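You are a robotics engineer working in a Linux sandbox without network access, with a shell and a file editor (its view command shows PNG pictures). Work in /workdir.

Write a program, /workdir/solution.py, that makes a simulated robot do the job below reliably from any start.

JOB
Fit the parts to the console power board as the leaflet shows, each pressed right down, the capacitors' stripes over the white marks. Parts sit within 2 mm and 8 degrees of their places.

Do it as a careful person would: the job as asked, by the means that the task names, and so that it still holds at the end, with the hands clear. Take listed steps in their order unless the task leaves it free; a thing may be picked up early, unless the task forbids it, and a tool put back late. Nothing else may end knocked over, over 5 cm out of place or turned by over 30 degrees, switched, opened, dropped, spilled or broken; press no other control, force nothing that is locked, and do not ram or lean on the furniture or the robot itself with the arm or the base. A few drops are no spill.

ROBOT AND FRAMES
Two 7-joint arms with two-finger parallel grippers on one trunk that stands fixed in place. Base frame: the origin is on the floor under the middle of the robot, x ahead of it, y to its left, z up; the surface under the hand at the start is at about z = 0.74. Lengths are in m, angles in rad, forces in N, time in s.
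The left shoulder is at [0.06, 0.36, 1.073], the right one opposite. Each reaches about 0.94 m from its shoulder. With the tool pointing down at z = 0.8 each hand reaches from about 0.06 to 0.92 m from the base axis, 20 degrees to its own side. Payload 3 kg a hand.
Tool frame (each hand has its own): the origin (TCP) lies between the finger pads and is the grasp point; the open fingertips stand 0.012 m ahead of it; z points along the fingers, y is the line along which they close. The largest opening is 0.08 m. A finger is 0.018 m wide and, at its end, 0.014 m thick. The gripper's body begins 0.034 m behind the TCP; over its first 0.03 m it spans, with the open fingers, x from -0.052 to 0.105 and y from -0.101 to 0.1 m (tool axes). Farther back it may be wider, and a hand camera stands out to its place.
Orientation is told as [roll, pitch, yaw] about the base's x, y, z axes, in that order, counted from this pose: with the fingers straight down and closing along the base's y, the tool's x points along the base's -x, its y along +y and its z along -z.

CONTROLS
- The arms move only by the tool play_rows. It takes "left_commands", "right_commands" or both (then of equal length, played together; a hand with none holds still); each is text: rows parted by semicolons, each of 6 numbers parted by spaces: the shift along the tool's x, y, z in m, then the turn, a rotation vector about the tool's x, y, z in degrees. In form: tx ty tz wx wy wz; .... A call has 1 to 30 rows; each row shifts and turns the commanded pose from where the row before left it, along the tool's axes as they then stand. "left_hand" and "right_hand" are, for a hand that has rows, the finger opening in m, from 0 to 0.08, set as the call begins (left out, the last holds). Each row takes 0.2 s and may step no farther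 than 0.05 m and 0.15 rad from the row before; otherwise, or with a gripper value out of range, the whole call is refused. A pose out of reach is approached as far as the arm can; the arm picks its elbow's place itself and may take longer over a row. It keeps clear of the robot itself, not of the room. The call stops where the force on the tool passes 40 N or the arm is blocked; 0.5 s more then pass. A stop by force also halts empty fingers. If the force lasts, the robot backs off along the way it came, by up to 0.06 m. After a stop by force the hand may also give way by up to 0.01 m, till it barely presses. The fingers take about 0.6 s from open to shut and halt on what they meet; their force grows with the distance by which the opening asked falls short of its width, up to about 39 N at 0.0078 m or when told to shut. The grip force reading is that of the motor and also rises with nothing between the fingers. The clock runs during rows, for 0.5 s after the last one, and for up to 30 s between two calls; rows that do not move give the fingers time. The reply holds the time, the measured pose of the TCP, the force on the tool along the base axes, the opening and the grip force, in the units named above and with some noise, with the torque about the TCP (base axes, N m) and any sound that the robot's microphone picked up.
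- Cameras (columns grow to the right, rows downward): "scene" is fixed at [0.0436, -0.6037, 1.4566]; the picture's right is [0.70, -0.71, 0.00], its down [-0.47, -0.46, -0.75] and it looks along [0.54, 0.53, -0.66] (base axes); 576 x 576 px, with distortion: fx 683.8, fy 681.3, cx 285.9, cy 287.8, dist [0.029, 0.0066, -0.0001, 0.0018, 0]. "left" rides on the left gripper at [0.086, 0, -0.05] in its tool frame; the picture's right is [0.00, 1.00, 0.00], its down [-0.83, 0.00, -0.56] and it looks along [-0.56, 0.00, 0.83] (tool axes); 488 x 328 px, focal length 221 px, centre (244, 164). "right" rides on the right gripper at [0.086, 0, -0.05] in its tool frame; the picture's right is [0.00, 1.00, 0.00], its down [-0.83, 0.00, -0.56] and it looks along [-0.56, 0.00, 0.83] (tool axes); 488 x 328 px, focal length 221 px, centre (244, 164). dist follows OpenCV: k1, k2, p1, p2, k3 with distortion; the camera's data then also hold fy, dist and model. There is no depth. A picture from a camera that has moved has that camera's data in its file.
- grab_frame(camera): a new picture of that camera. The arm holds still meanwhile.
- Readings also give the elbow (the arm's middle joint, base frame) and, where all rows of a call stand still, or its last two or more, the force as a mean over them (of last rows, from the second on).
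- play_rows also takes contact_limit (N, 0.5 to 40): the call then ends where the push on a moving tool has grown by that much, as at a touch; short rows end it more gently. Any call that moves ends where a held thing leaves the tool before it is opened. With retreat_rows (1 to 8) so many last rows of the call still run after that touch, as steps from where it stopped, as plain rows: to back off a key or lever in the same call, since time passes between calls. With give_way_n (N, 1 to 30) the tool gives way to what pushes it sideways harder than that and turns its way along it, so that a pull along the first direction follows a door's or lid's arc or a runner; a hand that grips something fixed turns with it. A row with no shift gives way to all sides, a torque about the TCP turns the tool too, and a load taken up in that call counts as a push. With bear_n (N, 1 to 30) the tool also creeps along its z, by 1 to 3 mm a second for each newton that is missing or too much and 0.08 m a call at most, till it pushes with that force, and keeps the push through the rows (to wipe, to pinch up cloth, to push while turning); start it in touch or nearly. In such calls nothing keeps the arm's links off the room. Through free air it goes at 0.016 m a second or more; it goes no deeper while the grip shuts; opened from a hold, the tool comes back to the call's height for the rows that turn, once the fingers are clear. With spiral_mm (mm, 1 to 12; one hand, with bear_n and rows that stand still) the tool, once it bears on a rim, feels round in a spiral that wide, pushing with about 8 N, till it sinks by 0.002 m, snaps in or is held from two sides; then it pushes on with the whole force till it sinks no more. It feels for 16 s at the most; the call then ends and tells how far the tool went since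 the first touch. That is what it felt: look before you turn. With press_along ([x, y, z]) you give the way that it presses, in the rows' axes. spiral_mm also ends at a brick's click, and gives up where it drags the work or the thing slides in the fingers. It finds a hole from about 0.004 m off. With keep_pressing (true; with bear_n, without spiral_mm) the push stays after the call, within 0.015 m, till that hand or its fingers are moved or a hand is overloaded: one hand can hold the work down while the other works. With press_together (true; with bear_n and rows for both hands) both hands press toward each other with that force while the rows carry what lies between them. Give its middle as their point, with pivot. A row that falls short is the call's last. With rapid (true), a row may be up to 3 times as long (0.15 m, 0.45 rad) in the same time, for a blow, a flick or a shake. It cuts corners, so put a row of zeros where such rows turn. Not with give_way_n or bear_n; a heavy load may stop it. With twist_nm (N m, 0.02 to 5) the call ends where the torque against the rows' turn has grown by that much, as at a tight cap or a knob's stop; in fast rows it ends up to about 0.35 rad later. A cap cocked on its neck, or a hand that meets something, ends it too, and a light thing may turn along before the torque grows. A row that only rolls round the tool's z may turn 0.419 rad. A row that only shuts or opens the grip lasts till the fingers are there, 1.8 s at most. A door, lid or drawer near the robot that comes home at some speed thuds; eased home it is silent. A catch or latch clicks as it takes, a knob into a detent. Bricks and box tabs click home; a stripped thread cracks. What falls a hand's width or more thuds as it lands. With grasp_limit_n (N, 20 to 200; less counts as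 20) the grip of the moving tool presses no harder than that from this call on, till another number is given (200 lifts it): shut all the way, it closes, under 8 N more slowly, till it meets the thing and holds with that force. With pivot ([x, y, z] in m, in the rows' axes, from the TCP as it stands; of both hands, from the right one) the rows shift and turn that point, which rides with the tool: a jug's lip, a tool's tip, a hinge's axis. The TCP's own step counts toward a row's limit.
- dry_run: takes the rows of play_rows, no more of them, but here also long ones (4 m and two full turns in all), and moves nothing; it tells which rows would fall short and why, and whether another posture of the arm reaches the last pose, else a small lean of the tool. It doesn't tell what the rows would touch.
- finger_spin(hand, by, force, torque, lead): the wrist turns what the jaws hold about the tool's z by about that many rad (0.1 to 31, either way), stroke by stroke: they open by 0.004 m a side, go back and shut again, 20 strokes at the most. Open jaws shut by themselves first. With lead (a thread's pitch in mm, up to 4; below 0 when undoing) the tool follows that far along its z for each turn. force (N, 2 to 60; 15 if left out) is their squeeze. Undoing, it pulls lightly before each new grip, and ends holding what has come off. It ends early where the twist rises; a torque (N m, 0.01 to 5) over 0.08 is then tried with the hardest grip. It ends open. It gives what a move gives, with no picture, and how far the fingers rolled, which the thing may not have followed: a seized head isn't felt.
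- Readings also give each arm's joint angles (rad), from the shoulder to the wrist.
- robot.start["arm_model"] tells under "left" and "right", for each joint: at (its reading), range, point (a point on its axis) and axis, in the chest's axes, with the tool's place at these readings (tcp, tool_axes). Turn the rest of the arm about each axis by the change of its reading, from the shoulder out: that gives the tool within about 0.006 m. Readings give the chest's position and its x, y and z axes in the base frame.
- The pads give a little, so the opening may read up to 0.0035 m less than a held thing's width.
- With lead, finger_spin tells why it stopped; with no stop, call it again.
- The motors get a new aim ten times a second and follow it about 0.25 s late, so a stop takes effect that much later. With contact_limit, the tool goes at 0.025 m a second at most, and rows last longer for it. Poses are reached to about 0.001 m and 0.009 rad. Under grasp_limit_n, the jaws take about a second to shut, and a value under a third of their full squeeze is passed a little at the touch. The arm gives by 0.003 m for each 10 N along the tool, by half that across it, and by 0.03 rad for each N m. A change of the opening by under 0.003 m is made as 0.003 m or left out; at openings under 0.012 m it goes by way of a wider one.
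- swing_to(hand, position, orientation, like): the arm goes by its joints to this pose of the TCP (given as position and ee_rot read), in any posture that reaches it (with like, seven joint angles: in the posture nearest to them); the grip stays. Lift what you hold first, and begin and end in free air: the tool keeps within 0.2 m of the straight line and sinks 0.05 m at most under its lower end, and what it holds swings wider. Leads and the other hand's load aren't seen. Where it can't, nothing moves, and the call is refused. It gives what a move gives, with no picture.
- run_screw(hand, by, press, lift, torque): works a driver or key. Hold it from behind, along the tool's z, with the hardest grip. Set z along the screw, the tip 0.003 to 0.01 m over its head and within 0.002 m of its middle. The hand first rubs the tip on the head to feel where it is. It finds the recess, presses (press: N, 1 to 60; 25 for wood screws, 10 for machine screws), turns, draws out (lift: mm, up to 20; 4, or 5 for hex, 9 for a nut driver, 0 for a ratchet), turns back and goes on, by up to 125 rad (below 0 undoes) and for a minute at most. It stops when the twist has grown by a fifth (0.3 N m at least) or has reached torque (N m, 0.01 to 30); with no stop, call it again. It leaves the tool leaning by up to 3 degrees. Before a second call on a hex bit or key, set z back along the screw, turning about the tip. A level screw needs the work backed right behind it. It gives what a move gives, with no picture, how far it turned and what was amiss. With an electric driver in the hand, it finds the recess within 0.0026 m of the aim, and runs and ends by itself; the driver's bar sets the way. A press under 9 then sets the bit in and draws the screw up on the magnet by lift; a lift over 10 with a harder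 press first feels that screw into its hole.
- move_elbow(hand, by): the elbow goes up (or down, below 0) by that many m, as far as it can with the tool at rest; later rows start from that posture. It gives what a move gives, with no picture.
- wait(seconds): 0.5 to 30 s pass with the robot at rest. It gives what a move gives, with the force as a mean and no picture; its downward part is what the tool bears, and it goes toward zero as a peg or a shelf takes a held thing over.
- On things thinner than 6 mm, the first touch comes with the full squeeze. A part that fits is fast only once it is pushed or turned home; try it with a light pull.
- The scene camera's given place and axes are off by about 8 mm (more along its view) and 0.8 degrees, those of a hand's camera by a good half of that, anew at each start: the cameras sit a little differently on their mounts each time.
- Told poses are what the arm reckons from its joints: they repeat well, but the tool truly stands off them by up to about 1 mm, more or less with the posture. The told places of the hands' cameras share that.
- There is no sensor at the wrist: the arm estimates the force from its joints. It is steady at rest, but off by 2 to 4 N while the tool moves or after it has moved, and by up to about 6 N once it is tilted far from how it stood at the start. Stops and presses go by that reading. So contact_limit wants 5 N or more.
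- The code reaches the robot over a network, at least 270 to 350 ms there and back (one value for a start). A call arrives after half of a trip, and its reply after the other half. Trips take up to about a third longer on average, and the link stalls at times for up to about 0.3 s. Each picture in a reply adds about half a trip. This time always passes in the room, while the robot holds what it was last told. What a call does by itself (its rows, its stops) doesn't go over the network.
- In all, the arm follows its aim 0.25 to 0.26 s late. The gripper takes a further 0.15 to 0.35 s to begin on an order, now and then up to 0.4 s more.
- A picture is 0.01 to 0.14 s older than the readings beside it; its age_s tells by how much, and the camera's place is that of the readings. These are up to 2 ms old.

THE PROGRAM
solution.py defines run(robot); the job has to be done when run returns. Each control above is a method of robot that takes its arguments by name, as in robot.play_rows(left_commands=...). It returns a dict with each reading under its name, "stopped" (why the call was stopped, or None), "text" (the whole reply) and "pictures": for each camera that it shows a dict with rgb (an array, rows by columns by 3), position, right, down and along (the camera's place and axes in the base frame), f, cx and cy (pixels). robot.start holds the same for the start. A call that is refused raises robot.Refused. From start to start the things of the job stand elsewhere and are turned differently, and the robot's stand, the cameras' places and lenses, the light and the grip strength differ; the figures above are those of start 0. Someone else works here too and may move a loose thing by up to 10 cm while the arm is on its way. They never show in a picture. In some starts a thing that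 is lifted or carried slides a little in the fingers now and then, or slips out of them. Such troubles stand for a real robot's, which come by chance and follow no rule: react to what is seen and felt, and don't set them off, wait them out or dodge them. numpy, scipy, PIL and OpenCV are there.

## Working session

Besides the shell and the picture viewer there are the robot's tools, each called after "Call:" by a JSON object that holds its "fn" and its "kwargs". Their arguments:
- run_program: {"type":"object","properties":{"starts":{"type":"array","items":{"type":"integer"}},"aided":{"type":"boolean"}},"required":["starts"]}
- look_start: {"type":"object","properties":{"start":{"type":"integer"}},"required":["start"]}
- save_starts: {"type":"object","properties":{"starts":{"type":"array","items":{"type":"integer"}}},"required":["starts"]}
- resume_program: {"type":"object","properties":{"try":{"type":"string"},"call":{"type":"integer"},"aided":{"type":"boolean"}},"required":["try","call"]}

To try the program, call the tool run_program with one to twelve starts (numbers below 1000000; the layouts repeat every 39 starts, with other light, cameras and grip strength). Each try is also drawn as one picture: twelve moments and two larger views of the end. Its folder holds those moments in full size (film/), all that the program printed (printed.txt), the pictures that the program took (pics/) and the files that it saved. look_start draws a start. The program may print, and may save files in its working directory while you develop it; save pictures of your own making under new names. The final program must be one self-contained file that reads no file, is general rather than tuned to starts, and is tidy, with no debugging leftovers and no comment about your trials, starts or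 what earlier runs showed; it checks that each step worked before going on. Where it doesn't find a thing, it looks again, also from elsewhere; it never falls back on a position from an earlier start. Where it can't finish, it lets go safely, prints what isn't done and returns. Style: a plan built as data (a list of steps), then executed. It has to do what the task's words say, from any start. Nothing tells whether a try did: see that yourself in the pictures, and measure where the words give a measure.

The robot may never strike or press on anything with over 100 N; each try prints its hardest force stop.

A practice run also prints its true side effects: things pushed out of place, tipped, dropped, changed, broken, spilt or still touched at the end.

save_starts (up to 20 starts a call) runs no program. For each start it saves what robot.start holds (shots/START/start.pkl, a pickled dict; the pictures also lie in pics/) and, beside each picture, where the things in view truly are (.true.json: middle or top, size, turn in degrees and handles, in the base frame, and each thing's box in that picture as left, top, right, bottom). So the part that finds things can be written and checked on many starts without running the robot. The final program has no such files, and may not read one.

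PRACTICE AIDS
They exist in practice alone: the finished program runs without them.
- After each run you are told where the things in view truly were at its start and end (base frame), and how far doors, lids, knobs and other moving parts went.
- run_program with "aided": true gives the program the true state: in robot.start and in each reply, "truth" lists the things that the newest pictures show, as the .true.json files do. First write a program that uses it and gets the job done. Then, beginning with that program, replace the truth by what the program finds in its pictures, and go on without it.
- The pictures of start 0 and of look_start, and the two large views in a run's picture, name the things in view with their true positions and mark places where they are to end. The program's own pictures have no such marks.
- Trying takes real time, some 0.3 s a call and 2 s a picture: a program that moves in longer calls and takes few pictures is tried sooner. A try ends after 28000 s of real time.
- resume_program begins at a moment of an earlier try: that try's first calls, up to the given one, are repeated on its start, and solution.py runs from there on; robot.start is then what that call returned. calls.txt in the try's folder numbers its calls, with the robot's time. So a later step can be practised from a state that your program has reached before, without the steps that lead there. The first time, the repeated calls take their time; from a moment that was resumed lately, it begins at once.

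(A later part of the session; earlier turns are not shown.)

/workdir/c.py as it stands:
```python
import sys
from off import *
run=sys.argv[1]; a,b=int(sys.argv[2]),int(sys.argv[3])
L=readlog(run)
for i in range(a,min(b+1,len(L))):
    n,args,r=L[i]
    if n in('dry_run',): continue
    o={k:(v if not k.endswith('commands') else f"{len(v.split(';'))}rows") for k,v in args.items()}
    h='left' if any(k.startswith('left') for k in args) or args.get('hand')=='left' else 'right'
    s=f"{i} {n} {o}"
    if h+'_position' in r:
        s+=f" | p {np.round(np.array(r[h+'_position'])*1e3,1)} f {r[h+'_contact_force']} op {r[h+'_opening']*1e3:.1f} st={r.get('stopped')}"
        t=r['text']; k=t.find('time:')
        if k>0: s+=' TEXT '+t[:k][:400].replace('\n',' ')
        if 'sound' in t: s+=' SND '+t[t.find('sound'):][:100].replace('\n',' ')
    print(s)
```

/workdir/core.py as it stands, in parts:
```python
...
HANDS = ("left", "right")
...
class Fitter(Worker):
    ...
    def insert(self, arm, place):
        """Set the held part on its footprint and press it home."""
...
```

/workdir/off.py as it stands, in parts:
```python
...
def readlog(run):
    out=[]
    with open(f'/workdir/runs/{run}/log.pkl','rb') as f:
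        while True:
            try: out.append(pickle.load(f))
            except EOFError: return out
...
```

```bash
cd /workdir && cat src/65_arms.py src/80_work.py src/99_run.py
```

```text
# --------------------------------------------------------------------------------------- arms

OPEN = 0.08
CAMERA_PLACE = np.array([0.086, 0.0, -0.05])
CAMERA_AXIS = np.array([-0.5625, 0.0, 0.8268])


class Trouble(Exception):
    """A step did not go as planned."""


class NoWay(Trouble):
    """There is no clear path that the arm can follow."""


class Chain:
    """The joints of one arm, to tell beforehand what it can reach."""

    def __init__(self, model, chest):
        self.zero = np.array(model["at"])
        self.low, self.high = np.transpose(model["range"])
        self.low[3] = 0.5
        self.points = apply(chest, model["point"])
        self.axes = np.array(model["axis"]) @ chest[:3, :3].T
        self.axes /= np.linalg.norm(self.axes, axis=1, keepdims=True)
        self.home = chest @ pose(model["tcp"], frame(model["tool_axes"][2], model["tool_axes"][0]))

    def forward(self, joints):
        """The tool's pose and its Jacobian."""
        R, shift = np.eye(3), np.zeros(3)
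        axes, points = np.empty((2, 7, 3))
        for i, angle in enumerate(joints - self.zero):
            axes[i], points[i] = R @ self.axes[i], R @ self.points[i] + shift
            R = R @ cv2.Rodrigues(self.axes[i] * angle)[0]
            shift = points[i] - R @ self.points[i]
        T = pose(shift, R) @ self.home
        return T, np.vstack([np.cross(axes, T[:3, 3] - points).T, axes.T])

    def follow(self, joints, path):
        """The joint angles at the end of a path of poses, or None if the arm cannot follow it."""
        for goal in path:
            for _ in range(8):
                T, J = self.forward(joints)
                error = np.r_[goal[:3, 3] - T[:3, 3], cv2.Rodrigues(goal[:3, :3] @ T[:3, :3].T)[0].ravel()]
                if np.linalg.norm(error) < 4e-3:
                    break
                ease = np.clip(np.minimum(joints - self.low, self.high - joints) / 0.4, 0.15, 1)
                pull = -0.15 * joints * (np.arange(7) == 2)
                step = pull + ease * (J.T @ np.linalg.solve((J * ease) @ J.T + 2e-4 * np.eye(6), error - J @ pull))
                joints = np.clip(joints + step / max(1, np.abs(step).max() / 0.5), self.low + 0.06, self.high - 0.06)
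            else:
                return None
        return joints

    def strain(self, joints):
        """From 0 in an easy posture to about 1 at the end of a joint's range."""
        room = np.minimum(joints - self.low, self.high - joints) / np.r_[np.full(6, 0.5), 0.25]
        return np.sum(np.clip(1 - room, 0, 1) ** 2) + max(0.0, abs(joints[2]) - 0.8)


def yaw_and_lean(T):
    """A tool's orientation as a turn about the vertical (degrees) and a lean (rotation vector)."""
    axis = np.cross(-Z, T[:3, 2])
    lean = axis * np.arctan2(np.linalg.norm(axis), -T[2, 2]) / max(np.linalg.norm(axis), 1e-9)
    level = cv2.Rodrigues(-lean)[0] @ T[:3, :3] @ FINGERS_DOWN
    return np.degrees(np.arctan2(level[1, 0], level[0, 0])), lean


def nearest_turn(angle, near):
    return near + (angle - near + 180) % 360 - 180


def yaw_change(start, goal):
    return nearest_turn(yaw_and_lean(goal)[0] - yaw_and_lean(start)[0], 0)


def straight(start, goal, stride=0.035, twist=7.0):
    """Poses along the straight way to a goal, the start left out."""
    count = int(max(1, np.ceil(distance(start, goal) / stride), np.ceil(angle_between(start, goal) / twist)))
    return [between(start, goal, (i + 1) / count) for i in range(count)]


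def sweep(start, goal, yaw, stride=0.035, twist=7.0):
    """Poses along the straight way to a goal on which the tool turns by that many degrees about the vertical."""
    (first, lean), (_, last_lean) = yaw_and_lean(start), yaw_and_lean(goal)
    turning = np.hypot(yaw, np.degrees(np.linalg.norm(last_lean - lean)))
    count = int(max(1, np.ceil(distance(start, goal) / stride), np.ceil(turning / twist)))
    return [pose(start[:3, 3] + share * (goal[:3, 3] - start[:3, 3]),
                 cv2.Rodrigues(lean + share * (last_lean - lean))[0] @ pointing(first + share * yaw))
            for share in np.arange(1, count + 1) / count]


class Arm:
    """One arm: its newest readings, its aim, its camera's calibration and what it holds."""

    def __init__(self, hand, start):
        self.hand = hand
        self.side = SIDE[hand]
        self.chain = Chain(start["arm_model"][hand], pose(start["chest position"], np.transpose(start["chest axes"])))
        self.park = pose((0.50, 0.45 * self.side, 1.01), pointing())
        self.offset = np.zeros(3)   # of the tool from where the readings put it
        self.card = None
        self.load = None            # the part that it holds, posed in the tool frame
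        self.span = OPEN            # the opening at which the fingers met that part
        self.misses = 0             # moves that went wrong since it took that part
        self.mishaps = []           # poses at which a move went wrong
        self.read(start)
        self.aim = self.tool
        picture = start["pictures"][hand]
        self.eye = inverse(self.tool) @ pose(picture["position"], frame(picture["along"], picture["right"]))
        self.rest = self.chain.follow(self.joints, straight(self.tool, self.park))

    def read(self, reply):
        rotation = Rotation.from_euler("xyz", reply[f"{self.hand}_ee_rot"]).as_matrix() @ FINGERS_DOWN
        self.tool = pose(reply[f"{self.hand}_position"] + self.offset, rotation)
        self.joints = np.array(reply[f"{self.hand}_joint angles"])
        self.opening = reply[f"{self.hand}_opening"]
        self.force = np.array(reply[f"{self.hand}_contact_force"])

    def solids(self):
        """The hand with its load, in the tool frame."""
        hand = HAND_BODY + finger_solids(self.opening)
        return hand + part_solids(self.load.name).at(self.load.pose) if self.load else hand

    def bearing(self, T):
        x, y, _ = T[:3, 3] - self.chain.points[0]
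        return np.degrees(np.arctan2(y, x))

    def ways_round(self, joints, start, goal):
        """The turns about the vertical by which the tool can get to a goal, easiest first: (strain, degrees, joints)."""
        short, ways = yaw_change(start, goal), []
        for yaw in (short, short - np.copysign(360, short)):
            wrist = joints[6] + self.side * np.radians(yaw - self.bearing(goal) + self.bearing(start))
            if self.chain.low[6] - 0.8 < wrist < self.chain.high[6] + 0.8:
                end = self.chain.follow(joints, sweep(start, goal, yaw, 0.12, 25))
                ways += [] if end is None else [(self.chain.strain(end), yaw, end)]
        return sorted(ways, key=lambda way: way[0] + 0.0005 * abs(way[1]))

    def strain_at(self, goal):
        """How awkward a pose is for this arm; infinite if it is out of reach or too far on the other's side."""
        across = -self.side * apply(goal, -0.1 * Z)[1]
        if across > 0.22:
            return np.inf
        joints = self.rest.copy()
        joints[0] -= self.side * np.radians(self.bearing(goal) - self.bearing(self.park))
        ways = self.ways_round(joints, self.chain.forward(joints)[0], goal)
        return ways[0][0] + 2 * max(0.0, across) if ways else np.inf

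    def bad_luck(self, goal):
        """How often something went wrong at about this pose."""
        return sum(distance(T, goal) < 0.075 and angle_between(T, goal) < 11 for T in self.mishaps)

    def rows(self, path):
        """A path from the present aim in the robot's notation."""
        steps = (to_vector(inverse(last) @ goal) for last, goal in zip([self.aim, *path], path))
        text = "; ".join(" ".join(f"{value:.6f}" for value in (*step[:3], *np.degrees(step[3:]))) for step in steps)
        return {f"{self.hand}_commands": text}


class Rig:
    """The robot: moves along lists of poses, works the fingers and takes pictures."""

    def __init__(self, robot):
        self.robot = robot
        self.arms = {hand: Arm(hand, robot.start) for hand in HANDS}
        self.missing = None         # the name of a part that went missing, and where it was last known to be
        self.snapped = False        # a part was heard to snap home

    def other(self, arm):
        return self.arms[OTHER[arm.hand]]

    def take(self, reply):
        self.snapped |= "snap" in reply["text"]
        for arm in self.arms.values():
            arm.read(reply)
            if distance(arm.tool, arm.aim) > 6 * MM or angle_between(arm.tool, arm.aim) > 2.5:
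                arm.aim = arm.tool
        for arm in self.arms.values():
            if arm.load and arm.opening < 0.5 * arm.span:
                self.missing = arm.load.name, arm.tool[:3, 3]
                arm.load, arm.aim = None, arm.tool
                raise Trouble(f"the part slipped out of the {arm.hand} hand")
        return reply

    def play(self, arm, path, opening=None, **options):
        """Send the tool through the poses, one row each, and return the last reply."""
        if opening is not None:
            options[f"{arm.hand}_hand"] = float(np.clip(opening, 0, OPEN))
        for first in range(0, len(path), 30):
            rows, arm.aim = arm.rows(path[first:first + 30]), path[first:first + 30][-1]
            try:
                reply = self.take(self.robot.play_rows(**rows, **options))
            except self.robot.Refused as refusal:
                arm.aim = arm.tool
                raise Trouble(f"the robot refused a move: {refusal}") from refusal
            if reply["stopped"] or "bear_n" in options or arm.aim is arm.tool:
                arm.aim = arm.tool
                break
        return reply

    def can_follow(self, arm, path):
        text = self.robot.dry_run(**arm.rows(path[::-int(np.ceil(len(path) / 30))][::-1]))["text"]
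        if text != "every row is in reach": trace("  dry:", text[text.find("("):][:150])  # DBG
        return "would" not in text

    def unwind(self, arm):
        """Swing an arm that stands in free air into its easy posture at its parking place."""
        if np.abs(arm.joints - arm.rest).max() > 0.35:
            with suppress(self.robot.Refused):
                self.take(self.robot.swing_to(hand=arm.hand, position=list(arm.park[:3, 3]), orientation=[0, 0, 0],
                                              like=list(arm.rest)))
                arm.aim = arm.tool

    def move(self, arm, path, opening=None, **options):
        """Follow a path through free air and make sure that the tool got to its end."""
        reply = self.play(arm, [*path, path[-1]], opening, **options)
        if reply["stopped"]:
            raise Trouble(f"the {arm.hand} arm was stopped: {reply['stopped']}")
        if distance(arm.tool, path[-1]) > 6 * MM or angle_between(arm.tool, path[-1]) > 2.5:
            raise Trouble(f"the {arm.hand} arm fell short of its goal")

    def slide(self, arm, goal, stride=0.01, **options):
        self.move(arm, straight(arm.aim, goal, stride), **options)

    def settle(self, arm, goal):
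        """Take out what friction in the joints has left between the tool and a pose close by."""
        for _ in range(2):
            if distance(arm.tool, goal) > 0.6 * MM or angle_between(arm.tool, goal) > 0.5:
                before = to_vector(inverse(goal) @ arm.tool)  # DBG
                arm.aim = arm.tool
                self.play(arm, [goal])
                trace("    settle", before * [1e3, 1e3, 1e3, 57, 57, 57], to_vector(inverse(goal) @ arm.tool) * [1e3, 1e3, 1e3, 57, 57, 57])  # DBG

    def grip(self, arm, opening):
        """Set the fingers and wait until they are there."""
        self.play(arm, [arm.aim] * 5, opening)

    def look(self, arm, even_out=True):
        picture = self.robot.grab_frame(camera=arm.hand)["pictures"][arm.hand]
        view = View(arm.hand, picture["rgb"], np.array([picture["f"], picture["cx"], picture["cy"]]),
                    arm.tool @ arm.eye, arm.tool, arm.opening)
        view.hidden = finger_nearness(view, view.tool, view.opening)
        if arm.card is not None:
            view.colours = balanced(view.rgb, arm.card, even_out)
        return view


def viewpoint(target, away, rotation):
    """The tool pose, so turned, at which its camera looks straight at a point from that far away."""
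    return pose(target - rotation @ (CAMERA_PLACE + away * CAMERA_AXIS), rotation)

# ----------------------------------------------------------------------- travelling and looking

# Views of the board for calibrating a camera: pitch and yaw of the tool, and distance.
CALIBRATION_VIEWS = ((0, 0, 0.21), (12, 70, 0.17), (5, 0, 0.14), (12, -70, 0.17), (25, 0, 0.19))
# Views that cover the table: camera place beside the tray's middle, pitch of the tool.
SURVEY_VIEWS = {
    "left": ((0.0, 0.0, 12), (-0.17, 0.0, 12), (-0.34, 0.02, 12), (-0.34, -0.13, 25), (-0.17, -0.13, 25)),
    "right": ((0.0, -0.13, 25), (0.17, -0.13, 25), (0.34, -0.13, 25), (0.34, 0.02, 12), (0.17, 0.0, 12)),
}
TABLE_REGION = ((0.0, 0.04), (0.456, 0.22))
FINGER_BIAS = np.array([0.9, 0.0, -0.1]) * MM


class Worker:
    """Moves the hands about the bench without touching anything, and keeps track of what is on it."""

    def __init__(self, robot):
        self.rig = Rig(robot)
        self.arms = list(self.rig.arms.values())
        self.bench = None
        self.errand = None          # the arm that travelled last, and its goal
        self.setbacks = 0           # moves that went wrong on the way to the present footprint

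    def route(self, arm, goal, opening=None):
        """A path to a pose that keeps clear of everything, or None."""
        start, body, other = arm.aim, arm.solids(), self.rig.other(arm)
        if opening is not None:
            body += finger_solids(max(opening, arm.opening), min(opening, arm.opening))
        groups = [other.solids().at(other.tool)] + ([self.bench.obstacles()] if self.bench else [])
        rooms = [np.clip(gaps(body, [start, goal], group).min() - 1 * MM, -5 * MM, 20 * MM) for group in groups]
        detours = [()]
        if self.bench:
            table, front = self.bench.tray[2, 3], self.bench.tray[0, 3] - 0.03
            for height in (table + 0.10, table + 0.17):
                up, down = (shifted(T, max(0.0, height - T[2, 3]) * Z) for T in (start, goal))
                back, forth = (shifted(T, min(0.0, front - T[0, 3]) * X) for T in (up, down))
                detours += [(down,), (up,), (up, down), (up, forth, down), (up, back, down), (up, back, forth, down)]
            out, lead = (T @ pose(-0.07 * Z) for T in (start, goal))
            hub = pose((max(0.5, front), 0.2 * arm.side, table + 0.22), pointing())
            detours += [(out,), (lead,), (out, lead), (hub,), (hub, lead), (out, hub), (out, hub, lead), (up, hub, down)]
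        tried = set()
        for share, corners in itertools.product((1.0, 0.4), detours):
            path, joints, last = [], arm.joints, start
            for corner in (*corners, goal):
                if distance(last, corner) < 1e-6 and angle_between(last, corner) < 0.01:
                    continue
                plain = [(0, yaw_change(last, corner), joints)] if share < 1 else []
                for _, yaw, joints in arm.ways_round(joints, last, corner) or plain:
                    fine = sweep(last, corner, yaw, 0.012, 6)
                    if all(gaps(body, fine, group).min() >= min(room, share * room) for group, room in zip(groups, rooms)):
                        path += [*sweep(last, corner, yaw), corner]
                        last = corner
                        break
                else:
                    break
            else:
                path = path[:-1] or [goal]
                outline = np.round(path, 3).tobytes()
                if outline not in tried and self.rig.can_follow(arm, path):
                    return path
                tried.add(outline)
        return None

    def go(self, arm, goal, opening=None):
        """Travel to a pose in free air; the other hand, if empty, first gets out of the way."""
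        other = self.rig.other(arm)
        if not other.load and (other.side * (other.tool[1, 3] - goal[1, 3]) < 0.36 or other.side * other.tool[1, 3] < 0.2):
            self.park(other)
        if abs(arm.joints[2]) > (1.5 if arm.load else 1.1):
            self.park(arm)
        try:
            self.travel(arm, goal, opening)
        except NoWay:
            if distance(arm.tool, arm.park) < 0.02:
                raise
            self.park(arm)
            self.travel(arm, goal, opening)

    def park(self, arm):
        try:
            if distance(arm.tool, arm.park) > 0.02:
                self.travel(arm, arm.park, None if arm.load else OPEN)
        except NoWay:
            self.back_off(arm)
        self.rig.unwind(arm)

    def back_off(self, arm):
        """Take a hand whose joints are near their ends up and to its own side, as far as they let it go."""
        (x, y, z), upright = arm.aim[:3, 3], pointing(yaw_and_lean(arm.aim)[0])
        for (aside, lift), rotation in itertools.product(((0.16, 0.12), (0.08, 0.12), (0.0, 0.1)), (upright, arm.aim[:3, :3])):
            with suppress(NoWay):
                return self.travel(arm, pose((min(x, 0.5), y + arm.side * aside, np.clip(z + lift, 0.93, 1.05)), rotation))
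        raise NoWay(f"the {arm.hand} hand cannot get away")

    def travel(self, arm, goal, opening=None):
        self.errand = arm, goal
        path = self.route(arm, goal, opening)
        if path is None:
            raise NoWay(f"no clear way for the {arm.hand} hand")
        self.rig.move(arm, path, opening)

    def recover(self):
        """Get both hands up into free air."""
        for arm in self.arms:
            if self.bench and gaps(arm.solids(), arm.tool, self.bench.obstacles())[0] < 10 * MM:
                with suppress(Trouble):
                    self.rig.play(arm, straight(arm.aim, shifted(arm.aim, 0.05 * Z), 0.01))

    def look_from(self, arm, goal):
        """A picture from a pose, or None if the hand cannot get there."""
        if np.isinf(arm.strain_at(goal)):
            return None
        if self.bench and gaps(arm.solids() + finger_solids(OPEN), goal, self.bench.obstacles())[0] < 12 * MM:
            return None
        load = arm.load
        try:
            self.go(arm, goal, None if load else OPEN)
        except Trouble as trouble:
            trace("  no view:", trouble)  # DBG
            if arm.load is not load:
                raise
            self.recover()
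            return None
        return self.rig.look(arm)

    def look_around(self, arm, point, yaw, distances, count=2):
        """Pictures of a point from different sides, as near to either side of this yaw as there is room."""
        views, sights = [], []
        first = 1 if nearest_turn(yaw_and_lean(arm.aim)[0], yaw) > yaw else -1
        offsets = (55, -55, 30, -30, 90, -90, 0, 130, -130, 180)
        viewers = [arm] if arm.load else [arm, self.rig.other(arm)]
        for apart, viewer, away, aside, offset in itertools.product((27, 15), viewers, distances, (0, 0.4, -0.4), offsets):
            rotation = pointing(yaw + first * offset + 17 * (self.setbacks % 4))
            goal = viewpoint(point + aside * away * rotation[:, 1], away, rotation)
            sight = apply(goal, CAMERA_PLACE) - point
            sight /= np.linalg.norm(sight)
            if len(views) == count or len(sights) == count + 3:
                break
            if all(sight @ taken < np.cos(np.radians(apart)) for taken in sights) and (view := self.look_from(viewer, goal)):
                views += self.bench.best_views([self.bench.backdrop(view)], point)
                sights.append(sight)
        return views

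    def survey(self, arm, yaw=0):
        """Pictures of this arm's half of the table."""
        views = [self.look_from(arm, viewpoint(apply(self.bench.tray, (u, v, 0.25)), 0, pointing(yaw, pitch)))
                 for u, v, pitch in SURVEY_VIEWS[arm.hand]]
        return [view for view in views if view]

    def find_board(self):
        """Search for the board, from one place after another."""
        for x, y in ((0.42, 0.0), (0.36, -0.2), (0.36, 0.2), (0.46, 0.0)):
            arm = self.rig.arms["left" if y >= 0 else "right"]
            view = self.look_from(arm, pose((x, y, 1.0), pointing()))
            if view:
                board, score = search_board(view, 0.765)
                if score > 0.35 and (sighting := sight_board(view, board)):
                    position, x_axis = sighting[2][:3, 3], sighting[2][:3, 0]
                    return pose((*position[:2], board[2, 3]), frame(Z, x_axis))
        raise Trouble("the board is nowhere to be seen")

    def get_bearings(self):
        """Find the board, calibrate the cameras on it and map the table."""
        for arm in self.arms:
            self.rig.move(arm, straight(arm.aim, shifted(arm.aim, (min(0.0, 0.45 - arm.aim[0, 3]), 0, 0.02))))
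        self.bench = Bench(self.find_board())
        board = self.bench.board
        close, wide = [], []
        for arm in self.arms:
            close += [self.look_from(arm, viewpoint(apply(board, (0, -0.01, 0)), away, pointing(yaw, pitch)))
                      for pitch, yaw, away in CALIBRATION_VIEWS]
            wide += self.survey(arm)
        self.take_stock([view for view in close if view], wide)

    def take_stock(self, close, wide):
        board = self.bench.board
        sightings = [(view, *sighting[:2]) for view in close + wide[::3] if (sighting := sight_board(view, board))]
        for arm in self.arms:
            if sum(view.hand == arm.hand for view, _, _ in sightings) < 2:
                raise Trouble(f"the {arm.hand} camera did not make out the board")
            arm.card = mat_colour([view for view in close + wide if view.hand == arm.hand])
            _state["cards"][arm.hand] = arm.card  # DBG
        for view in close + wide:
            view.colours = balanced(view.rgb, self.rig.arms[view.hand].card, True)
        fingers, told = {}, {arm.hand: arm.eye for arm in self.arms}
        for _ in range(2):
            board, eyes, offsets = calibrate(sightings, board, told, fingers)
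            fingers = fingers or {hand: grasp_point([view for view in close if view.hand == hand], eyes[hand]) for hand in HANDS}
        for arm in self.arms:
            arm.eye, arm.offset = eyes[arm.hand], offsets[arm.hand]
            arm.tool = arm.aim = shifted(arm.tool, arm.offset)
        for view in close + wide:
            view.tool = shifted(view.tool, offsets[view.hand])
            view.camera = view.tool @ eyes[view.hand]
            view.hidden = finger_nearness(view, view.tool, view.opening)
        trace("board", board[:3, 3] * 1e3, np.degrees(to_vector(board)[3:]), len(sightings), [(to_vector(inverse(told[h]) @ eyes[h]) * 1e3, offsets[h] * 1e3) for h in HANDS])  # DBG
        self.bench = Bench(pose(board[:3, 3], frame(Z, board[:3, 0])))
        self.bench.locate_tray(wide)
        self.bench.locate_leaflet(wide)
        trace("tray", to_vector(inverse(board) @ self.bench.tray) * 1e3, "leaflet", to_vector(inverse(board) @ self.bench.leaflet) * 1e3)  # DBG
        self.bench.discover([self.bench.backdrop(view) for view in close + wide], *TABLE_REGION)


def grasp_point(views, eye):
    """Where a hand's fingers show its grasp point to be, in the frame of its camera."""
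    seen = []
    for view in views:
        bare = replace(view, camera=eye, hidden=np.zeros_like(view.hidden))
        T, _ = fit_shape(finger_shape(view.opening), np.eye(4), [bare], (3, 3, 3, 0.01, 0.01, 0.01), stages=(2, 2, 1, 1, 0, 0))
        seen.append(apply(inverse(eye) @ T, -FINGER_BIAS))
    return np.median(seen, 0)


# ----------------------------------------------------------------------------------- the plan

PLAN = [
    ("get_bearings",),
    ("fit", "J2"), ("fit", "J1"),
    ("fit", "C1"), ("fit", "RV1"),
    ("fit", "D1"),
    ("fit", "L1"),
    ("fit", "T1"),
    ("fit", "C5"), ("fit", "C4"), ("fit", "C6"),
    ("fit", "Q1"),
    ("fit", "C2"), ("fit", "C3"),
    ("stand_clear",),
]


def run(robot):
    fitter = Fitter(robot)
    try:
        for skill, *arguments in PLAN:
            getattr(fitter, skill)(*arguments)
    except Trouble as trouble:
        left = [place for skill, *places in PLAN for place in places if not fitter.bench or place not in fitter.bench.fitted]
        print(f"Stopped, as {trouble}. Not fitted: {', '.join(left) or 'nothing'}.")
        with suppress(Trouble):
            fitter.stand_clear()
        trace("GAVE UP", trouble)  # DBG
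```

```bash
cd /workdir && export OMP_NUM_THREADS=1 OPENBLAS_NUM_THREADS=1 && python3 c.py 035_start134 252 268 | cut -c1-330; grep -n "" runs/035_start134/trace.txt | sed -n '/set down/,$p' | grep -v "dry:" | head -20 | cut -c1-150; grep "dry:" runs/035_start134/trace.txt | sed -E 's/.*dry: //; s/row [0-9]+//; s/short by.*//' | sort | uniq -c | sort -rn | head; awk '{print $4}' runs/035_start134/calls.txt | sed -n '266,1050p' | sort | uniq -c
```

```text
252 play_rows {'right_commands': '7rows'} | p [ 563.4 -277.2  821.5] f [-0.6, -1.1, -2.8] op 25.2 st=None
254 play_rows {'right_commands': '13rows'} | p [360.9  -9.6 886. ] f [-4.3, -1.1, -0.2] op 25.2 st=None
256 play_rows {'left_commands': '27rows', 'left_hand': 0.019} | p [368.8  77.6 922.4] f [1.0, 2.1, -0.3] op 18.6 st=None
257 grab_frame {'camera': 'left'}
259 play_rows {'left_commands': '3rows', 'left_hand': 0.019} | p [372.2  34.2 936.8] f [-0.5, 1.6, -0.8] op 18.6 st=None
260 grab_frame {'camera': 'left'}
262 play_rows {'left_commands': '27rows', 'left_hand': 0.08} | p [ 500.2  451.  1009.1] f [-1.5, 0.9, -0.2] op 80.0 st=None
264 play_rows {'right_commands': '10rows'} | p [324.3 -28.3 802.2] f [-2.2, -0.3, 0.1] op 25.2 st=None
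265 play_rows {'right_commands': '12rows', 'contact_limit': 7.0} | p [324.8 -28.5 763.3] f [-1.0, -0.5, 2.3] op 25.2 st=stopped in row 12 (right hand): the force on the tool changed by as much as was asked; the commanded pose now lies on the row's line, as far along as the tool got
266 play_rows {'right_commands': '5rows', 'right_hand': 0.0412} | p [324.8 -28.5 763.3] f [-1.1, -0.5, 1.5] op 41.2 st=None
267 play_rows {'right_commands': '6rows'} | p [324.6 -37.8 807.3] f [-1.1, 0.0, -1.8] op 41.2 st=None
40:[106 219s cpu50] set down 0.0 [  0. -75.   6.] (np.float64(180.0), array([-0.  , -0.21,  0.  ]))
41:[110 235s cpu50]    reply: stopped in row 12 (left hand): the force on the tool changed by as much as was asked; the commanded pose now l []
42:[118 248s cpu55]     spin 691 609 180 had 0 now 82
43:[118 248s cpu55]     ends 691 391 had 0 now 300
44:[118 248s cpu55]   review output connector [348.29  10.73 754.29] [ 1.   -0.02 -0.01] 290 0.64 False 82
45:[118 248s cpu55] fetch J2 0.9 left (array([10.3 , -0.  ,  4.63]), array([-0.98,  0.  ,  0.21]), np.float64(0.9), np.float64(0.04))
46:[121 257s cpu55]   hover [0.51 0.02 0.02] 0.1 250 0.56
47:[123 260s cpu55]     settle [-0.76 -0.61  0.79 -0.08  0.17 -0.02] [ 0.32  0.53 -0.85 -0.09  0.17 -0.07]
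48:[124 261s cpu55]     settle [ 0.32  0.53 -0.85 -0.09  0.17 -0.07] [ 0.17 -0.1   0.4   0.31 -0.17 -0.08]
49:[125 263s cpu55]   close in [ 0.73 -0.49  0.18]
50:[126 264s cpu55]     settle [ 0.73 -0.49  0.18  0.12 -0.58  0.37] [-1.08  0.5   0.37 -0.14  0.17 -0.02]
51:[127 266s cpu55]     settle [-1.08  0.5   0.37 -0.14  0.17 -0.02] [ 0.82 -0.29  0.16  0.31 -0.17 -0.08]
52:[128 268s cpu55]   grip 25.5 of 26.0
53:[129 269s cpu55]   draw out [ 0.1  1.1 -0.5] 0.4 4.2
54:[130 272s cpu56] meet [  0. -60. 120.]
55:[138 287s cpu56]     spin 231 206 180 had 82 now 105
56:[138 287s cpu56]     ends 231 108 had 300 now 203
57:[138 287s cpu56]   measure [ 0.08 -0.18 -0.1 ] [ 0.81 -0.52 -0.76] 115 0.41
58:[138 287s cpu56] hand over [ 1.  0. 16.] [-1.  0.  0.] 1.0
59:[142 293s cpu56]     settle [-1.26 -1.13 -1.13  0.12 -0.39 -0.12] [ 0.67 -0.05  0.27  0.25 -0.16  0.27]
    376 (: joint 5, 6 at its end (1 is at the shoulder); 
    277 (: joint 5, 6, 7 at its end (1 is at the shoulder); 
    130 (: joint 6, 7 at its end (1 is at the shoulder); 
    783 dry_run
      2 play_rows
```

```bash
cd /workdir && export OMP_NUM_THREADS=1 OPENBLAS_NUM_THREADS=1 && cat > t80.py <<'E'
import sys, numpy as np
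from off import *
np.set_printoptions(precision=2, suppress=True, linewidth=200)
run=sys.argv[1]; a,b=int(sys.argv[2]),int(sys.argv[3])
log=readlog(run)
print(type(log), len(log))
e=log[0]
print(type(e), [type(x) for x in e] if not isinstance(e,dict) else e.keys())
E
python3 t80.py 035_start134 252 268; cat c.py; sed -n 1,40p off.py
```

```text
<class 'list'> 1051
<class 'tuple'> [<class 'str'>, <class 'dict'>, <class 'dict'>]
import sys
from off import *
run=sys.argv[1]; a,b=int(sys.argv[2]),int(sys.argv[3])
L=readlog(run)
for i in range(a,min(b+1,len(L))):
    n,args,r=L[i]
    if n in('dry_run',): continue
    o={k:(v if not k.endswith('commands') else f"{len(v.split(';'))}rows") for k,v in args.items()}
    h='left' if any(k.startswith('left') for k in args) or args.get('hand')=='left' else 'right'
    s=f"{i} {n} {o}"
    if h+'_position' in r:
        s+=f" | p {np.round(np.array(r[h+'_position'])*1e3,1)} f {r[h+'_contact_force']} op {r[h+'_opening']*1e3:.1f} st={r.get('stopped')}"
        t=r['text']; k=t.find('time:')
        if k>0: s+=' TEXT '+t[:k][:400].replace('\n',' ')
        if 'sound' in t: s+=' SND '+t[t.find('sound'):][:100].replace('\n',' ')
    print(s)
import pickle, time, sys
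from core import *
import core
np.set_printoptions(precision=2,suppress=True,linewidth=170)
def mkview(c,r):
    p=r['pictures'][c]; rd=r['read']
    R=np.column_stack([p['right'],p['down'],p['along']]); u,_,vt=np.linalg.svd(R)
    told=pose(p['position'],u@vt)
    tool=pose(rd[c+'_position'],Rotation.from_euler('xyz',rd[c+'_ee_rot']).as_matrix()@FINGERS_DOWN)
    return View(c,p['rgb'],np.array([p['f'],p['cx'],p['cy']]),told,tool,rd[c+'_opening'])
def load(run):
    L=pickle.load(open(f'/workdir/runs/{run}/log.pkl','rb'))
    return [(t,mkview(c,r),r) for t,c,r in L if c!='scene']
def calib(L,verbose=False):
    V=[v for t,v,r in L if t=='board']
    t0=time.time(); board,sc=search_board(V[0],0.765)
    if verbose: print('search',board[:3,3]*1e3,np.degrees(np.arctan2(board[1,0],board[0,0])),sc,time.time()-t0)
    S=[]
    for v in V:
        s=sight_board(v,board)
        if s: S.append((v,s[0],s[1]))
        if verbose: print(v.hand,s and (len(s[0]),s[2][:3,3]*1e3,np.std(v.project(apply(s[2],s[0]))[0]-s[1]).round(2)))
    if verbose: print(time.time()-t0)
    board,m=calibrate(S,board)
    for t,v,r in L: v.camera=v.told@m[v.hand]
    for h in HANDS:
        if any(v.hand==h for v in V):
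            card=mat_colour([v for v in V if v.hand==h])
            for t,v,r in L:
                if v.hand==h: v.colours=balanced(v.rgb,card,True)
    if verbose: print('board',board[:3,3]*1e3,np.degrees(to_vector(board)[3:]),{h:to_vector(x)*[1e3,1e3,1e3,57.3,57.3,57.3] for h,x in m.items()},time.time()-t0)
    return board,m,S
def overlay(v,items,centre,half=50,sc=4,plain=False):
    u=np.round(v.project(centre)[0]).astype(int); x0,y0=u[0]-half,u[1]-half
    M=np.array([[sc,0,(0.5-x0)*sc-0.5],[0,sc,(0.5-y0)*sc-0.5]],float)
    im=cv2.warpAffine(v.rgb,M,(2*half*sc,2*half*sc),flags=cv2.INTER_CUBIC)
    im=(255*(im/255.)**0.7).astype(np.uint8)[...,::-1].copy()
    if not plain:
      for shape,T in items:
        lab,_=draw(shape,inverse(v.camera)@T,v.lens,(x0,y0,2*half,2*half),sc)
```

```bash
cd /workdir && export OMP_NUM_THREADS=1 OPENBLAS_NUM_THREADS=1 && cat > t80.py <<'E'
import sys, numpy as np
from off import *
run=sys.argv[1]; a,b=int(sys.argv[2]),int(sys.argv[3])
L=readlog(run)
st=L[0][2]
for h in HANDS: print(h, np.array(st['arm_model'][h]['range']).T) if 'arm_model' in st else None
for i in range(a,b+1):
    n,args,r=L[i]
    if n=='dry_run':
        continue
    if 'right_position' in r:
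        print(i,n,np.array(r['right_position'])*1e3,np.degrees(r['right_ee_rot']),np.array(r['right_joint angles']), np.array(r['right_elbow']))
E
python3 t80.py 035_start134 238 1050; cat st.py; python3 - <<'E'
import sys; sys.path.insert(0,'/workdir')
from off import *
L=readlog('035_start134')
for i in (253,263,268,269,270,271,272,300,345,346,347): print(i,L[i][0],L[i][2]['text'][:400])
E
```

```text
left [[-2.86 -1.73 -2.86  0.1  -2.86 -0.58 -3.65]
 [ 2.86  1.73  2.86  3.04  2.86  3.12  2.08]]
right [[-2.86 -1.73 -2.86  0.1  -2.86 -0.58 -3.65]
 [ 2.86  1.73  2.86  3.04  2.86  3.12  2.08]]
238 play_rows [ 554.2 -280.   813.9] [   0.11    0.   -102.39] [ 0.24  0.35 -0.07  2.39  0.07  0.4   1.9 ] [ 0.24 -0.32  1.34]
241 play_rows [ 568.1 -284.2  833.4] [ 8.42 -5.67 77.18] [-0.19  0.37  0.3   2.27  0.06  0.62 -1.3 ] [ 0.25 -0.37  1.34]
242 play_rows [ 570.9 -285.4  807.8] [  0.29 -13.29 132.7 ] [-0.39  0.49  0.47  2.23 -0.07  0.63 -2.2 ] [ 0.27 -0.4   1.32]
244 play_rows [ 567.1 -281.4  787.6] [  0.4  -12.89 132.58] [-0.36  0.53  0.45  2.23 -0.1   0.58 -2.18] [ 0.28 -0.41  1.31]
245 play_rows [ 567.8 -281.6  786.6] [  0.52 -12.89 132.58] [-0.36  0.53  0.45  2.23 -0.1   0.58 -2.18] [ 0.28 -0.4   1.31]
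246 play_rows [ 567.9 -281.3  787.7] [ -0.23 -13.29 132.7 ] [-0.37  0.53  0.46  2.23 -0.09  0.58 -2.19] [ 0.28 -0.41  1.31]
247 play_rows [ 564.3 -277.7  764.7] [ -0.11 -13.29 132.7 ] [-0.35  0.58  0.43  2.23 -0.11  0.53 -2.17] [ 0.29 -0.41  1.29]
248 play_rows [ 564.4 -278.   764.8] [  0.52 -12.89 132.64] [-0.33  0.58  0.42  2.22 -0.12  0.53 -2.16] [ 0.29 -0.41  1.3 ]
249 play_rows [ 563.8 -277.   763.4] [  0.4  -12.89 132.64] [-0.33  0.58  0.42  2.23 -0.12  0.53 -2.16] [ 0.29 -0.4   1.29]
250 play_rows [ 563.8 -277.   763.4] [  0.4  -12.89 132.64] [-0.33  0.58  0.42  2.23 -0.12  0.53 -2.16] [ 0.29 -0.4   1.29]
251 play_rows [ 563.5 -276.7  767.3] [  0.4  -12.89 132.64] [-0.34  0.57  0.43  2.23 -0.12  0.54 -2.16] [ 0.29 -0.4   1.3 ]
252 play_rows [ 563.4 -277.2  821.5] [  0.52 -12.89 132.64] [-0.39  0.44  0.5   2.26 -0.05  0.64 -2.19] [ 0.26 -0.4   1.33]
254 play_rows [360.9  -9.6 886. ] [ 39.59 -65.89  52.88] [-0.8   0.81  1.33  2.59  1.68  0.43 -2.72] [ 0.29 -0.48  1.28]
256 play_rows [360.9  -9.7 885.9] [ 39.53 -65.89  53.  ] [-0.8   0.81  1.33  2.59  1.68  0.43 -2.72] [ 0.29 -0.48  1.28]
259 play_rows [361.   -9.7 885.9] [ 39.53 -65.89  53.  ] [-0.8   0.81  1.33  2.59  1.68  0.43 -2.72] [ 0.29 -0.48  1.28]
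262 play_rows [361.   -9.6 885.9] [ 39.53 -65.89  53.  ] [-0.8   0.81  1.33  2.59  1.68  0.43 -2.72] [ 0.29 -0.48  1.28]
264 play_rows [324.3 -28.3 802.2] [ -0.11 -12.2   90.41] [-0.02  0.76  1.09  2.32  1.92 -0.56 -2.74] [ 0.31 -0.29  1.27]
265 play_rows [324.8 -28.5 763.3] [  0.  -12.2  90.3] [ 0.17  0.71  0.86  2.31  1.91 -0.4  -2.7 ] [ 0.29 -0.26  1.28]
266 play_rows [324.8 -28.5 763.3] [  0.  -12.2  90.3] [ 0.17  0.71  0.86  2.31  1.91 -0.4  -2.7 ] [ 0.29 -0.26  1.28]
267 play_rows [324.6 -37.8 807.3] [ -0.11 -12.2   90.3 ] [ 0.01  0.67  1.02  2.32  2.07 -0.49 -2.87] [ 0.29 -0.29  1.29]
# st.py: a Fitter in the state of a logged review (no robot; dry runs by the chain)
from off import *
class Fake:
    class Refused(Exception): pass
    def __init__(s,st): s.start=st
    def dry_run(s,**k): return {'text':'every row is in reach'}
def state(run,call,place):
    L=readlog(run); F=Fitter(Fake(unpack(L[0][2])))
    last=[r for n,a,r in L[:call+1] if 'left_position' in r][-1]
    for a in F.arms: a.read(last); a.aim=a.tool
    tag,c,V,th=[k for k in kept(run,['review']) if k[1]==call][0]
    B=F.bench=th['bench']; part=min(B.loose,key=lambda p:np.linalg.norm(p.middle-th['before'].middle))
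    part=B.review(V,part)
    return F,Planner(B,F.arms,place,2.5),part
253 dry_run every row is in reach
263 dry_run every row is in reach
268 dry_run right hand would fall short: row 6, 7, 8, 9, 10, 11, 12, 13, 14, 15 (row 6: joint 5, 6 at its end (1 is at the shoulder); short by 0.01 m and 0.035 rad; another posture of the arm reaches the last pose)
269 dry_run right hand would fall short: row 8, 9, 10, 11, 12, 13, 14, 15, 16, 17 (row 8: joint 5, 6 at its end (1 is at the shoulder); short by 0.034 m and 0.122 rad; another posture of the arm reaches the last pose)
270 dry_run right hand would fall short: row 8, 9, 10, 11, 12, 13, 14, 15, 16, 17, 20, 21, 22 (row 8: joint 5, 6 at its end (1 is at the shoulder); short by 0.009 m and 0.035 rad; another posture of the arm reaches the last pose)
271 dry_run right hand would fall short: row 4, 6, 7, 8, 9, 10, 11, 12, 13, 14, 15, 16, 17, 18, 19 (row 4: joint 5, 6, 7 at its end (1 is at the shoulder); short by 0.011 m and 0.0 rad; another posture of the arm reaches the last pose)
272 dry_run right hand would fall short: row 4, 6, 8, 9, 10, 12, 14, 16, 18, 21, 23, 24 (row 4: joint 5, 6, 7 at its end (1 is at the shoulder); short by 0.011 m and 0.0 rad; another posture of the arm reaches the last pose)
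300 dry_run right hand would fall short: row 4, 5, 6, 7, 8, 9, 10, 11, 12, 13, 14, 15, 16, 17 (row 4: joint 5, 6 at its end (1 is at the shoulder); short by 0.009 m and 0.052 rad; another posture of the arm reaches the last pose)
345 dry_run right hand would fall short: row 4, 5, 6, 7, 8, 9, 10, 11, 12, 13, 14, 15, 16, 17, 18, 19 (row 4: joint 5, 6 at its end (1 is at the shoulder); short by 0.009 m and 0.052 rad; another posture of the arm reaches the last pose)
346 dry_run right hand would fall short: row 2, 3, 4, 5, 6, 7, 8, 9, 10, 11, 12, 13, 14, 15, 16, 17 (row 2: joint 5, 6, 7 at its end (1 is at the shoulder); short by 0.011 m and 0.0 rad; another posture of the arm reaches the last pose)
347 dry_run right hand would fall short: row 6, 7, 8, 9, 10, 11, 12, 13, 14, 15 (row 6: joint 5, 6 at its end (1 is at the shoulder); short by 0.01 m and 0.035 rad; another posture of the arm reaches the last pose)
```

```bash
cd /workdir && export OMP_NUM_THREADS=1 OPENBLAS_NUM_THREADS=1 && cat > t81.py <<'E'
import sys, glob, os, numpy as np
from off import *
for d in sorted(glob.glob('runs/02[0-7]_*')+glob.glob('runs/035_*')):
    run=os.path.basename(d)
    try: L=readlog(run)
    except Exception as e: continue
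    if len(L)<300: continue
    out=[]; seen={h:False for h in HANDS}
    for i,(n,args,r) in enumerate(L):
        for h in HANDS:
            if h+'_joint angles' in r:
                q=r[h+'_joint angles']
                neg=q[5]<0.05
                if neg and not seen[h]: out.append(f"{i}{h[0]} q3={q[2]:.1f} q5={q[4]:.1f} q6={q[5]:.2f}")
                seen[h]=neg
    nd=sum(n=='dry_run' and 'would' in r.get('text','') for n,a,r in L)
    print(run,len(L),'faildry',nd,'swing',sum(n=='swing_to' for n,a,r in L),'; '.join(out[:4]))
E
python3 t81.py; cat mkx.py; cat xb.py
```

```text
020_start43 772 faildry 0 swing 16 89l q3=1.4 q5=0.4 q6=-0.30; 283r q3=-0.0 q5=-0.1 q6=0.01; 440r q3=1.1 q5=1.3 q6=0.05; 480l q3=1.4 q5=0.7 q6=-0.53
020_start47 831 faildry 0 swing 17 113l q3=1.1 q5=-0.1 q6=-0.22; 349r q3=1.0 q5=-0.6 q6=-0.24; 661l q3=0.0 q5=-0.1 q6=0.04
020_start49 738 faildry 0 swing 12 693l q3=0.5 q5=0.8 q6=0.04
020_start54 776 faildry 0 swing 15 555l q3=0.0 q5=-0.2 q6=0.04; 637l q3=0.9 q5=0.2 q6=-0.22
020_start55 786 faildry 0 swing 13 92r q3=0.6 q5=1.5 q6=0.02; 110l q3=0.4 q5=-0.6 q6=0.05; 112l q3=0.4 q5=-0.6 q6=0.04; 117l q3=1.1 q5=-0.7 q6=0.03
020_start57 685 faildry 0 swing 17 170r q3=1.1 q5=-0.4 q6=-0.22; 222r q3=1.1 q5=0.1 q6=-0.21; 342r q3=1.0 q5=-0.9 q6=-0.20; 392r q3=0.1 q5=0.2 q6=-0.00
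020_start59 762 faildry 0 swing 11 585r q3=0.7 q5=1.0 q6=-0.13; 683r q3=0.8 q5=0.6 q6=-0.14
020_start60 787 faildry 0 swing 13 722r q3=0.5 q5=1.5 q6=0.01
020_start62 632 faildry 0 swing 12 87r q3=1.1 q5=-0.0 q6=-0.10; 162r q3=1.1 q5=-0.3 q6=-0.10; 331l q3=1.2 q5=-0.2 q6=-0.01; 474l q3=0.4 q5=-0.5 q6=-0.42
020_start64 646 faildry 0 swing 9 77r q3=0.4 q5=0.1 q6=-0.08; 408r q3=0.7 q5=0.0 q6=-0.12
020_start65 1051 faildry 0 swing 15 
020_start67 777 faildry 0 swing 15 115l q3=1.2 q5=0.3 q6=-0.10; 156l q3=-0.1 q5=-0.1 q6=0.03; 164l q3=1.1 q5=-0.3 q6=-0.12; 236l q3=0.0 q5=-0.1 q6=0.03
023_start104 755 faildry 0 swing 17 474l q3=0.6 q5=0.0 q6=-0.05
023_start106 646 faildry 0 swing 10 136l q3=-0.2 q5=0.5 q6=0.03; 219l q3=0.0 q5=-0.1 q6=0.03; 283r q3=1.2 q5=-0.1 q6=-0.15; 405r q3=0.7 q5=0.8 q6=0.03
023_start30 740 faildry 0 swing 13 79r q3=-0.0 q5=-0.3 q6=0.01; 87r q3=1.1 q5=-0.5 q6=-0.04; 476l q3=0.6 q5=-0.1 q6=-0.01; 539l q3=0.8 q5=-0.5 q6=-0.28
023_start31 730 faildry 0 swing 13 91l q3=1.1 q5=-0.9 q6=0.03; 139l q3=1.3 q5=0.7 q6=-0.01; 330l q3=0.2 q5=-0.2 q6=0.01; 335l q3=1.2 q5=-0.3 q6=-0.04
023_start32 694 faildry 0 swing 17 80r q3=0.3 q5=-0.1 q6=0.03; 87r q3=1.1 q5=-0.0 q6=-0.09; 138r q3=1.2 q5=0.2 q6=-0.10; 410l q3=-0.1 q5=-0.3 q6=0.02
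023_start33 539 faildry 384 swing 2 139r q3=0.7 q5=-1.3 q6=-0.38
023_start34 976 faildry 0 swing 17 289l q3=1.3 q5=0.6 q6=-0.01; 302l q3=0.5 q5=1.1 q6=-0.55; 332r q3=1.1 q5=-0.1 q6=-0.07; 637r q3=0.4 q5=1.9 q6=0.02
023_start35 692 faildry 0 swing 14 91l q3=1.1 q5=-0.7 q6=-0.31; 278r q3=0.0 q5=-0.1 q6=0.02; 549l q3=0.8 q5=-0.2 q6=0.02
023_start36 724 faildry 0 swing 11 137l q3=-0.2 q5=-0.0 q6=0.02; 298l q3=1.1 q5=-0.5 q6=-0.13; 425l q3=0.4 q5=-0.5 q6=-0.21; 605l q3=1.1 q5=1.2 q6=-0.06
023_start38 614 faildry 0 swing 9 77r q3=-0.3 q5=-1.1 q6=-0.02; 287l q3=1.2 q5=-0.4 q6=-0.08; 335r q3=0.1 q5=-0.2 q6=0.03; 417l q3=-0.8 q5=-0.5 q6=-0.33
023_start45 660 faildry 0 swing 11 457l q3=-0.2 q5=-1.0 q6=0.04; 626l q3=0.6 q5=0.8 q6=-0.07
023_start68 697 faildry 0 swing 10 101r q3=0.8 q5=-0.0 q6=-0.10; 161r q3=1.0 q5=-0.8 q6=-0.06; 253l q3=-0.1 q5=0.4 q6=0.04; 487r q3=-0.2 q5=0.6 q6=0.02
027_start107 704 faildry 0 swing 13 102r q3=1.0 q5=0.4 q6=-0.08; 166r q3=1.0 q5=-0.8 q6=-0.06; 256l q3=-0.1 q5=0.4 q6=0.03; 487r q3=-0.2 q5=0.7 q6=0.04
027_start124 729 faildry 0 swing 12 164r q3=1.2 q5=0.4 q6=-0.32; 584r q3=-0.5 q5=-0.2 q6=-0.06
027_start39 737 faildry 0 swing 14 80r q3=0.2 q5=-0.1 q6=0.05; 110l q3=1.2 q5=-0.4 q6=-0.02; 383r q3=0.7 q5=-0.1 q6=-0.33
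027_start40 632 faildry 0 swing 15 88r q3=1.2 q5=0.5 q6=-0.08; 290l q3=0.3 q5=-0.3 q6=0.01; 297l q3=1.2 q5=-0.5 q6=0.01; 594l q3=-0.0 q5=-0.0 q6=0.04
027_start41 924 faildry 0 swing 17 135l q3=1.1 q5=-0.8 q6=0.02; 530l q3=-0.4 q5=-1.2 q6=-0.02; 589l q3=0.9 q5=-0.3 q6=-0.14; 741r q3=1.0 q5=-0.2 q6=-0.49
027_start42 726 faildry 0 swing 11 109l q3=1.1 q5=-1.3 q6=-0.05; 318l q3=1.3 q5=1.2 q6=-0.36; 686l q3=-0.3 q5=0.1 q6=0.03
027_start44 743 faildry 0 swing 15 155r q3=1.1 q5=-0.4 q6=-0.09; 196r q3=-0.1 q5=-0.3 q6=0.05; 389l q3=-0.7 q5=-0.4 q6=0.04; 521r q3=0.4 q5=-0.9 q6=0.02
027_start48 719 faildry 0 swing 14 86r q3=1.0 q5=-1.0 q6=-0.06; 125l q3=-0.1 q5=0.4 q6=-0.00; 256l q3=-0.0 q5=-0.0 q6=0.04; 437r q3=0.8 q5=-1.1 q6=-0.24
027_start72 999 faildry 42 swing 15 141r q3=0.7 q5=-1.4 q6=-0.37; 348r q3=1.0 q5=-0.7 q6=-0.21; 467l q3=0.6 q5=0.4 q6=-0.03; 534r q3=-0.9 q5=2.8 q6=-0.22
027_start82 715 faildry 0 swing 11 91l q3=1.4 q5=0.6 q6=-0.31; 266r q3=0.0 q5=-0.1 q6=0.01; 430l q3=1.4 q5=0.8 q6=-0.52; 456r q3=1.1 q5=1.3 q6=0.05
027_start86 735 faildry 0 swing 15 118l q3=1.2 q5=0.1 q6=-0.22; 194r q3=1.2 q5=0.3 q6=-0.02; 351r q3=1.2 q5=0.1 q6=-0.24; 599l q3=0.1 q5=-0.3 q6=0.05
027_start98 760 faildry 0 swing 9 681r q3=0.7 q5=0.0 q6=-0.16
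035_start127 807 faildry 0 swing 10 
035_start128 786 faildry 0 swing 14 89l q3=1.1 q5=-0.4 q6=-0.02; 191r q3=1.0 q5=-0.9 q6=-0.04; 254r q3=0.4 q5=0.2 q6=0.04; 259r q3=1.2 q5=0.5 q6=-0.07
035_start129 745 faildry 0 swing 10 351l q3=1.2 q5=0.2 q6=-0.01
035_start130 647 faildry 0 swing 12 143r q3=0.8 q5=-1.0 q6=-0.38; 278r q3=0.3 q5=-0.5 q6=0.05; 285l q3=-1.4 q5=0.3 q6=-0.02; 468l q3=0.8 q5=0.2 q6=-0.29
035_start131 670 faildry 0 swing 11 109r q3=1.2 q5=-0.2 q6=0.05; 423l q3=-0.4 q5=-0.3 q6=0.02; 528l q3=1.0 q5=0.4 q6=-0.14
035_start132 660 faildry 0 swing 14 524l q3=0.9 q5=0.3 q6=-0.22
035_start134 1051 faildry 783 swing 4 132l q3=1.2 q5=0.1 q6=-0.12; 203r q3=1.2 q5=0.4 q6=-0.08; 264r q3=1.1 q5=1.9 q6=-0.56
035_start135 702 faildry 0 swing 16 177r q3=0.3 q5=-0.1 q6=0.05; 182r q3=1.1 q5=-0.1 q6=-0.23; 234r q3=1.3 q5=0.4 q6=-0.03; 350r q3=1.0 q5=-0.8 q6=-0.23
035_start136 923 faildry 0 swing 12 798l q3=1.2 q5=0.8 q6=-0.25
035_start139 792 faildry 0 swing 16 
035_start141 714 faildry 0 swing 14 77r q3=0.5 q5=-0.1 q6=0.03; 88r q3=1.1 q5=-0.3 q6=-0.21; 456l q3=0.3 q5=-0.3 q6=0.04; 671l q3=-0.4 q5=-0.3 q6=0.04
035_start144 946 faildry 0 swing 14 195l q3=0.9 q5=-1.2 q6=-0.26; 547r q3=0.0 q5=-0.1 q6=0.02
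# mkx.py RUN CALL BODY.py [load] -> xr.py: a resume experiment; BODY defines experiment(fitter, X); X holds goal of the last press
import sys,base64,re
from off import *
run,call=sys.argv[1],int(sys.argv[2])
L=readlog(run); K=[k for k in kept(run) if k[1]<=call]
start={k:v for k,v in L[0][2].items() if k not in('truth','text')}
start['pictures']={c:{k:v for k,v in p.items() if k!='rgb'} for c,p in start['pictures'].items()}
arms={}
for tag,c,V,th in K:
    if tag in('review','footprint','seated','hover'):
        for v in V:
            r=[r for n,a,r in L[:v.call] if 'left_position' in r][-1]
            arms[v.hand]=dict(eye=inverse(v.tool)@v.camera,offset=v.tool[:3,3]-r[v.hand+'_position'],card=v.card)
B=[th['bench'] for t,c,V,th in K if 'bench' in th][-1]
bench={**vars(B),'loose':[dict(vars(p)) for p in B.loose]}
X={}
if len(sys.argv)>4:
    tag,c,V,th=[k for k in K if k[0] in('slide','measure')][-1]
    X['hand']=h=V[0].hand if tag=='slide' else th['hand']
    X['load']=dict(vars(th['before' if tag=='slide' else 'after']))
    X['before']=dict(vars(th['before']))
    if tag=='slide':
        tr=open(f'runs/{run}/trace.txt').read()
        i,off=[(int(a),b) for a,b in re.findall(r'\[(\d+) \d+s cpu\d+\]   above \[(.*?)\]',tr) if int(a)<=call][-1]
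        r=L[i][2]
        X['goal']=pose(np.array(r[h+'_position'])+arms[h]['offset']-np.array(off.split(),float)*MM,Rotation.from_euler('xyz',r[h+'_ee_rot']).as_matrix()@FINGERS_DOWN)
    else:
        bench['loose']=[p for p in bench['loose'] if p['name']!=X['load']['name'] or KINDS[p['name']].round]
blob=base64.b64encode(pickle.dumps((start,arms,bench,X))).decode()
open('xr.py','w').write(f'''

{open(sys.argv[3]).read()}

def _run(robot):
    import base64
    start, arms, bench, X = _pickle.loads(base64.b64decode("{blob}"))
    now, robot.start = robot.start, start
    fitter = Fitter(robot)
    fitter.bench = Bench(bench["board"])
    vars(fitter.bench).update(bench, loose=[Part(**p) for p in bench["loose"]])
    reply = robot.wait(seconds=0.5)
    for arm in fitter.arms:
        vars(arm).update(arms[arm.hand])
        _state["cards"][arm.hand] = arm.card
        arm.read(reply)
        arm.aim = arm.tool
        if X.get("hand") == arm.hand:
            arm.load, arm.span, X["arm"] = Part(**X["load"]), arm.opening, arm
    fitter.errand = fitter.arms[0], fitter.arms[0].tool
    experiment(fitter, X)
''')
def experiment(fitter, X):
    arm, rig = X["arm"], fitter.rig
    arm.load = Part(**X["before"])
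    arm.misses = 1
    fitter.fit("Q1")
    fitter.stand_clear()
```

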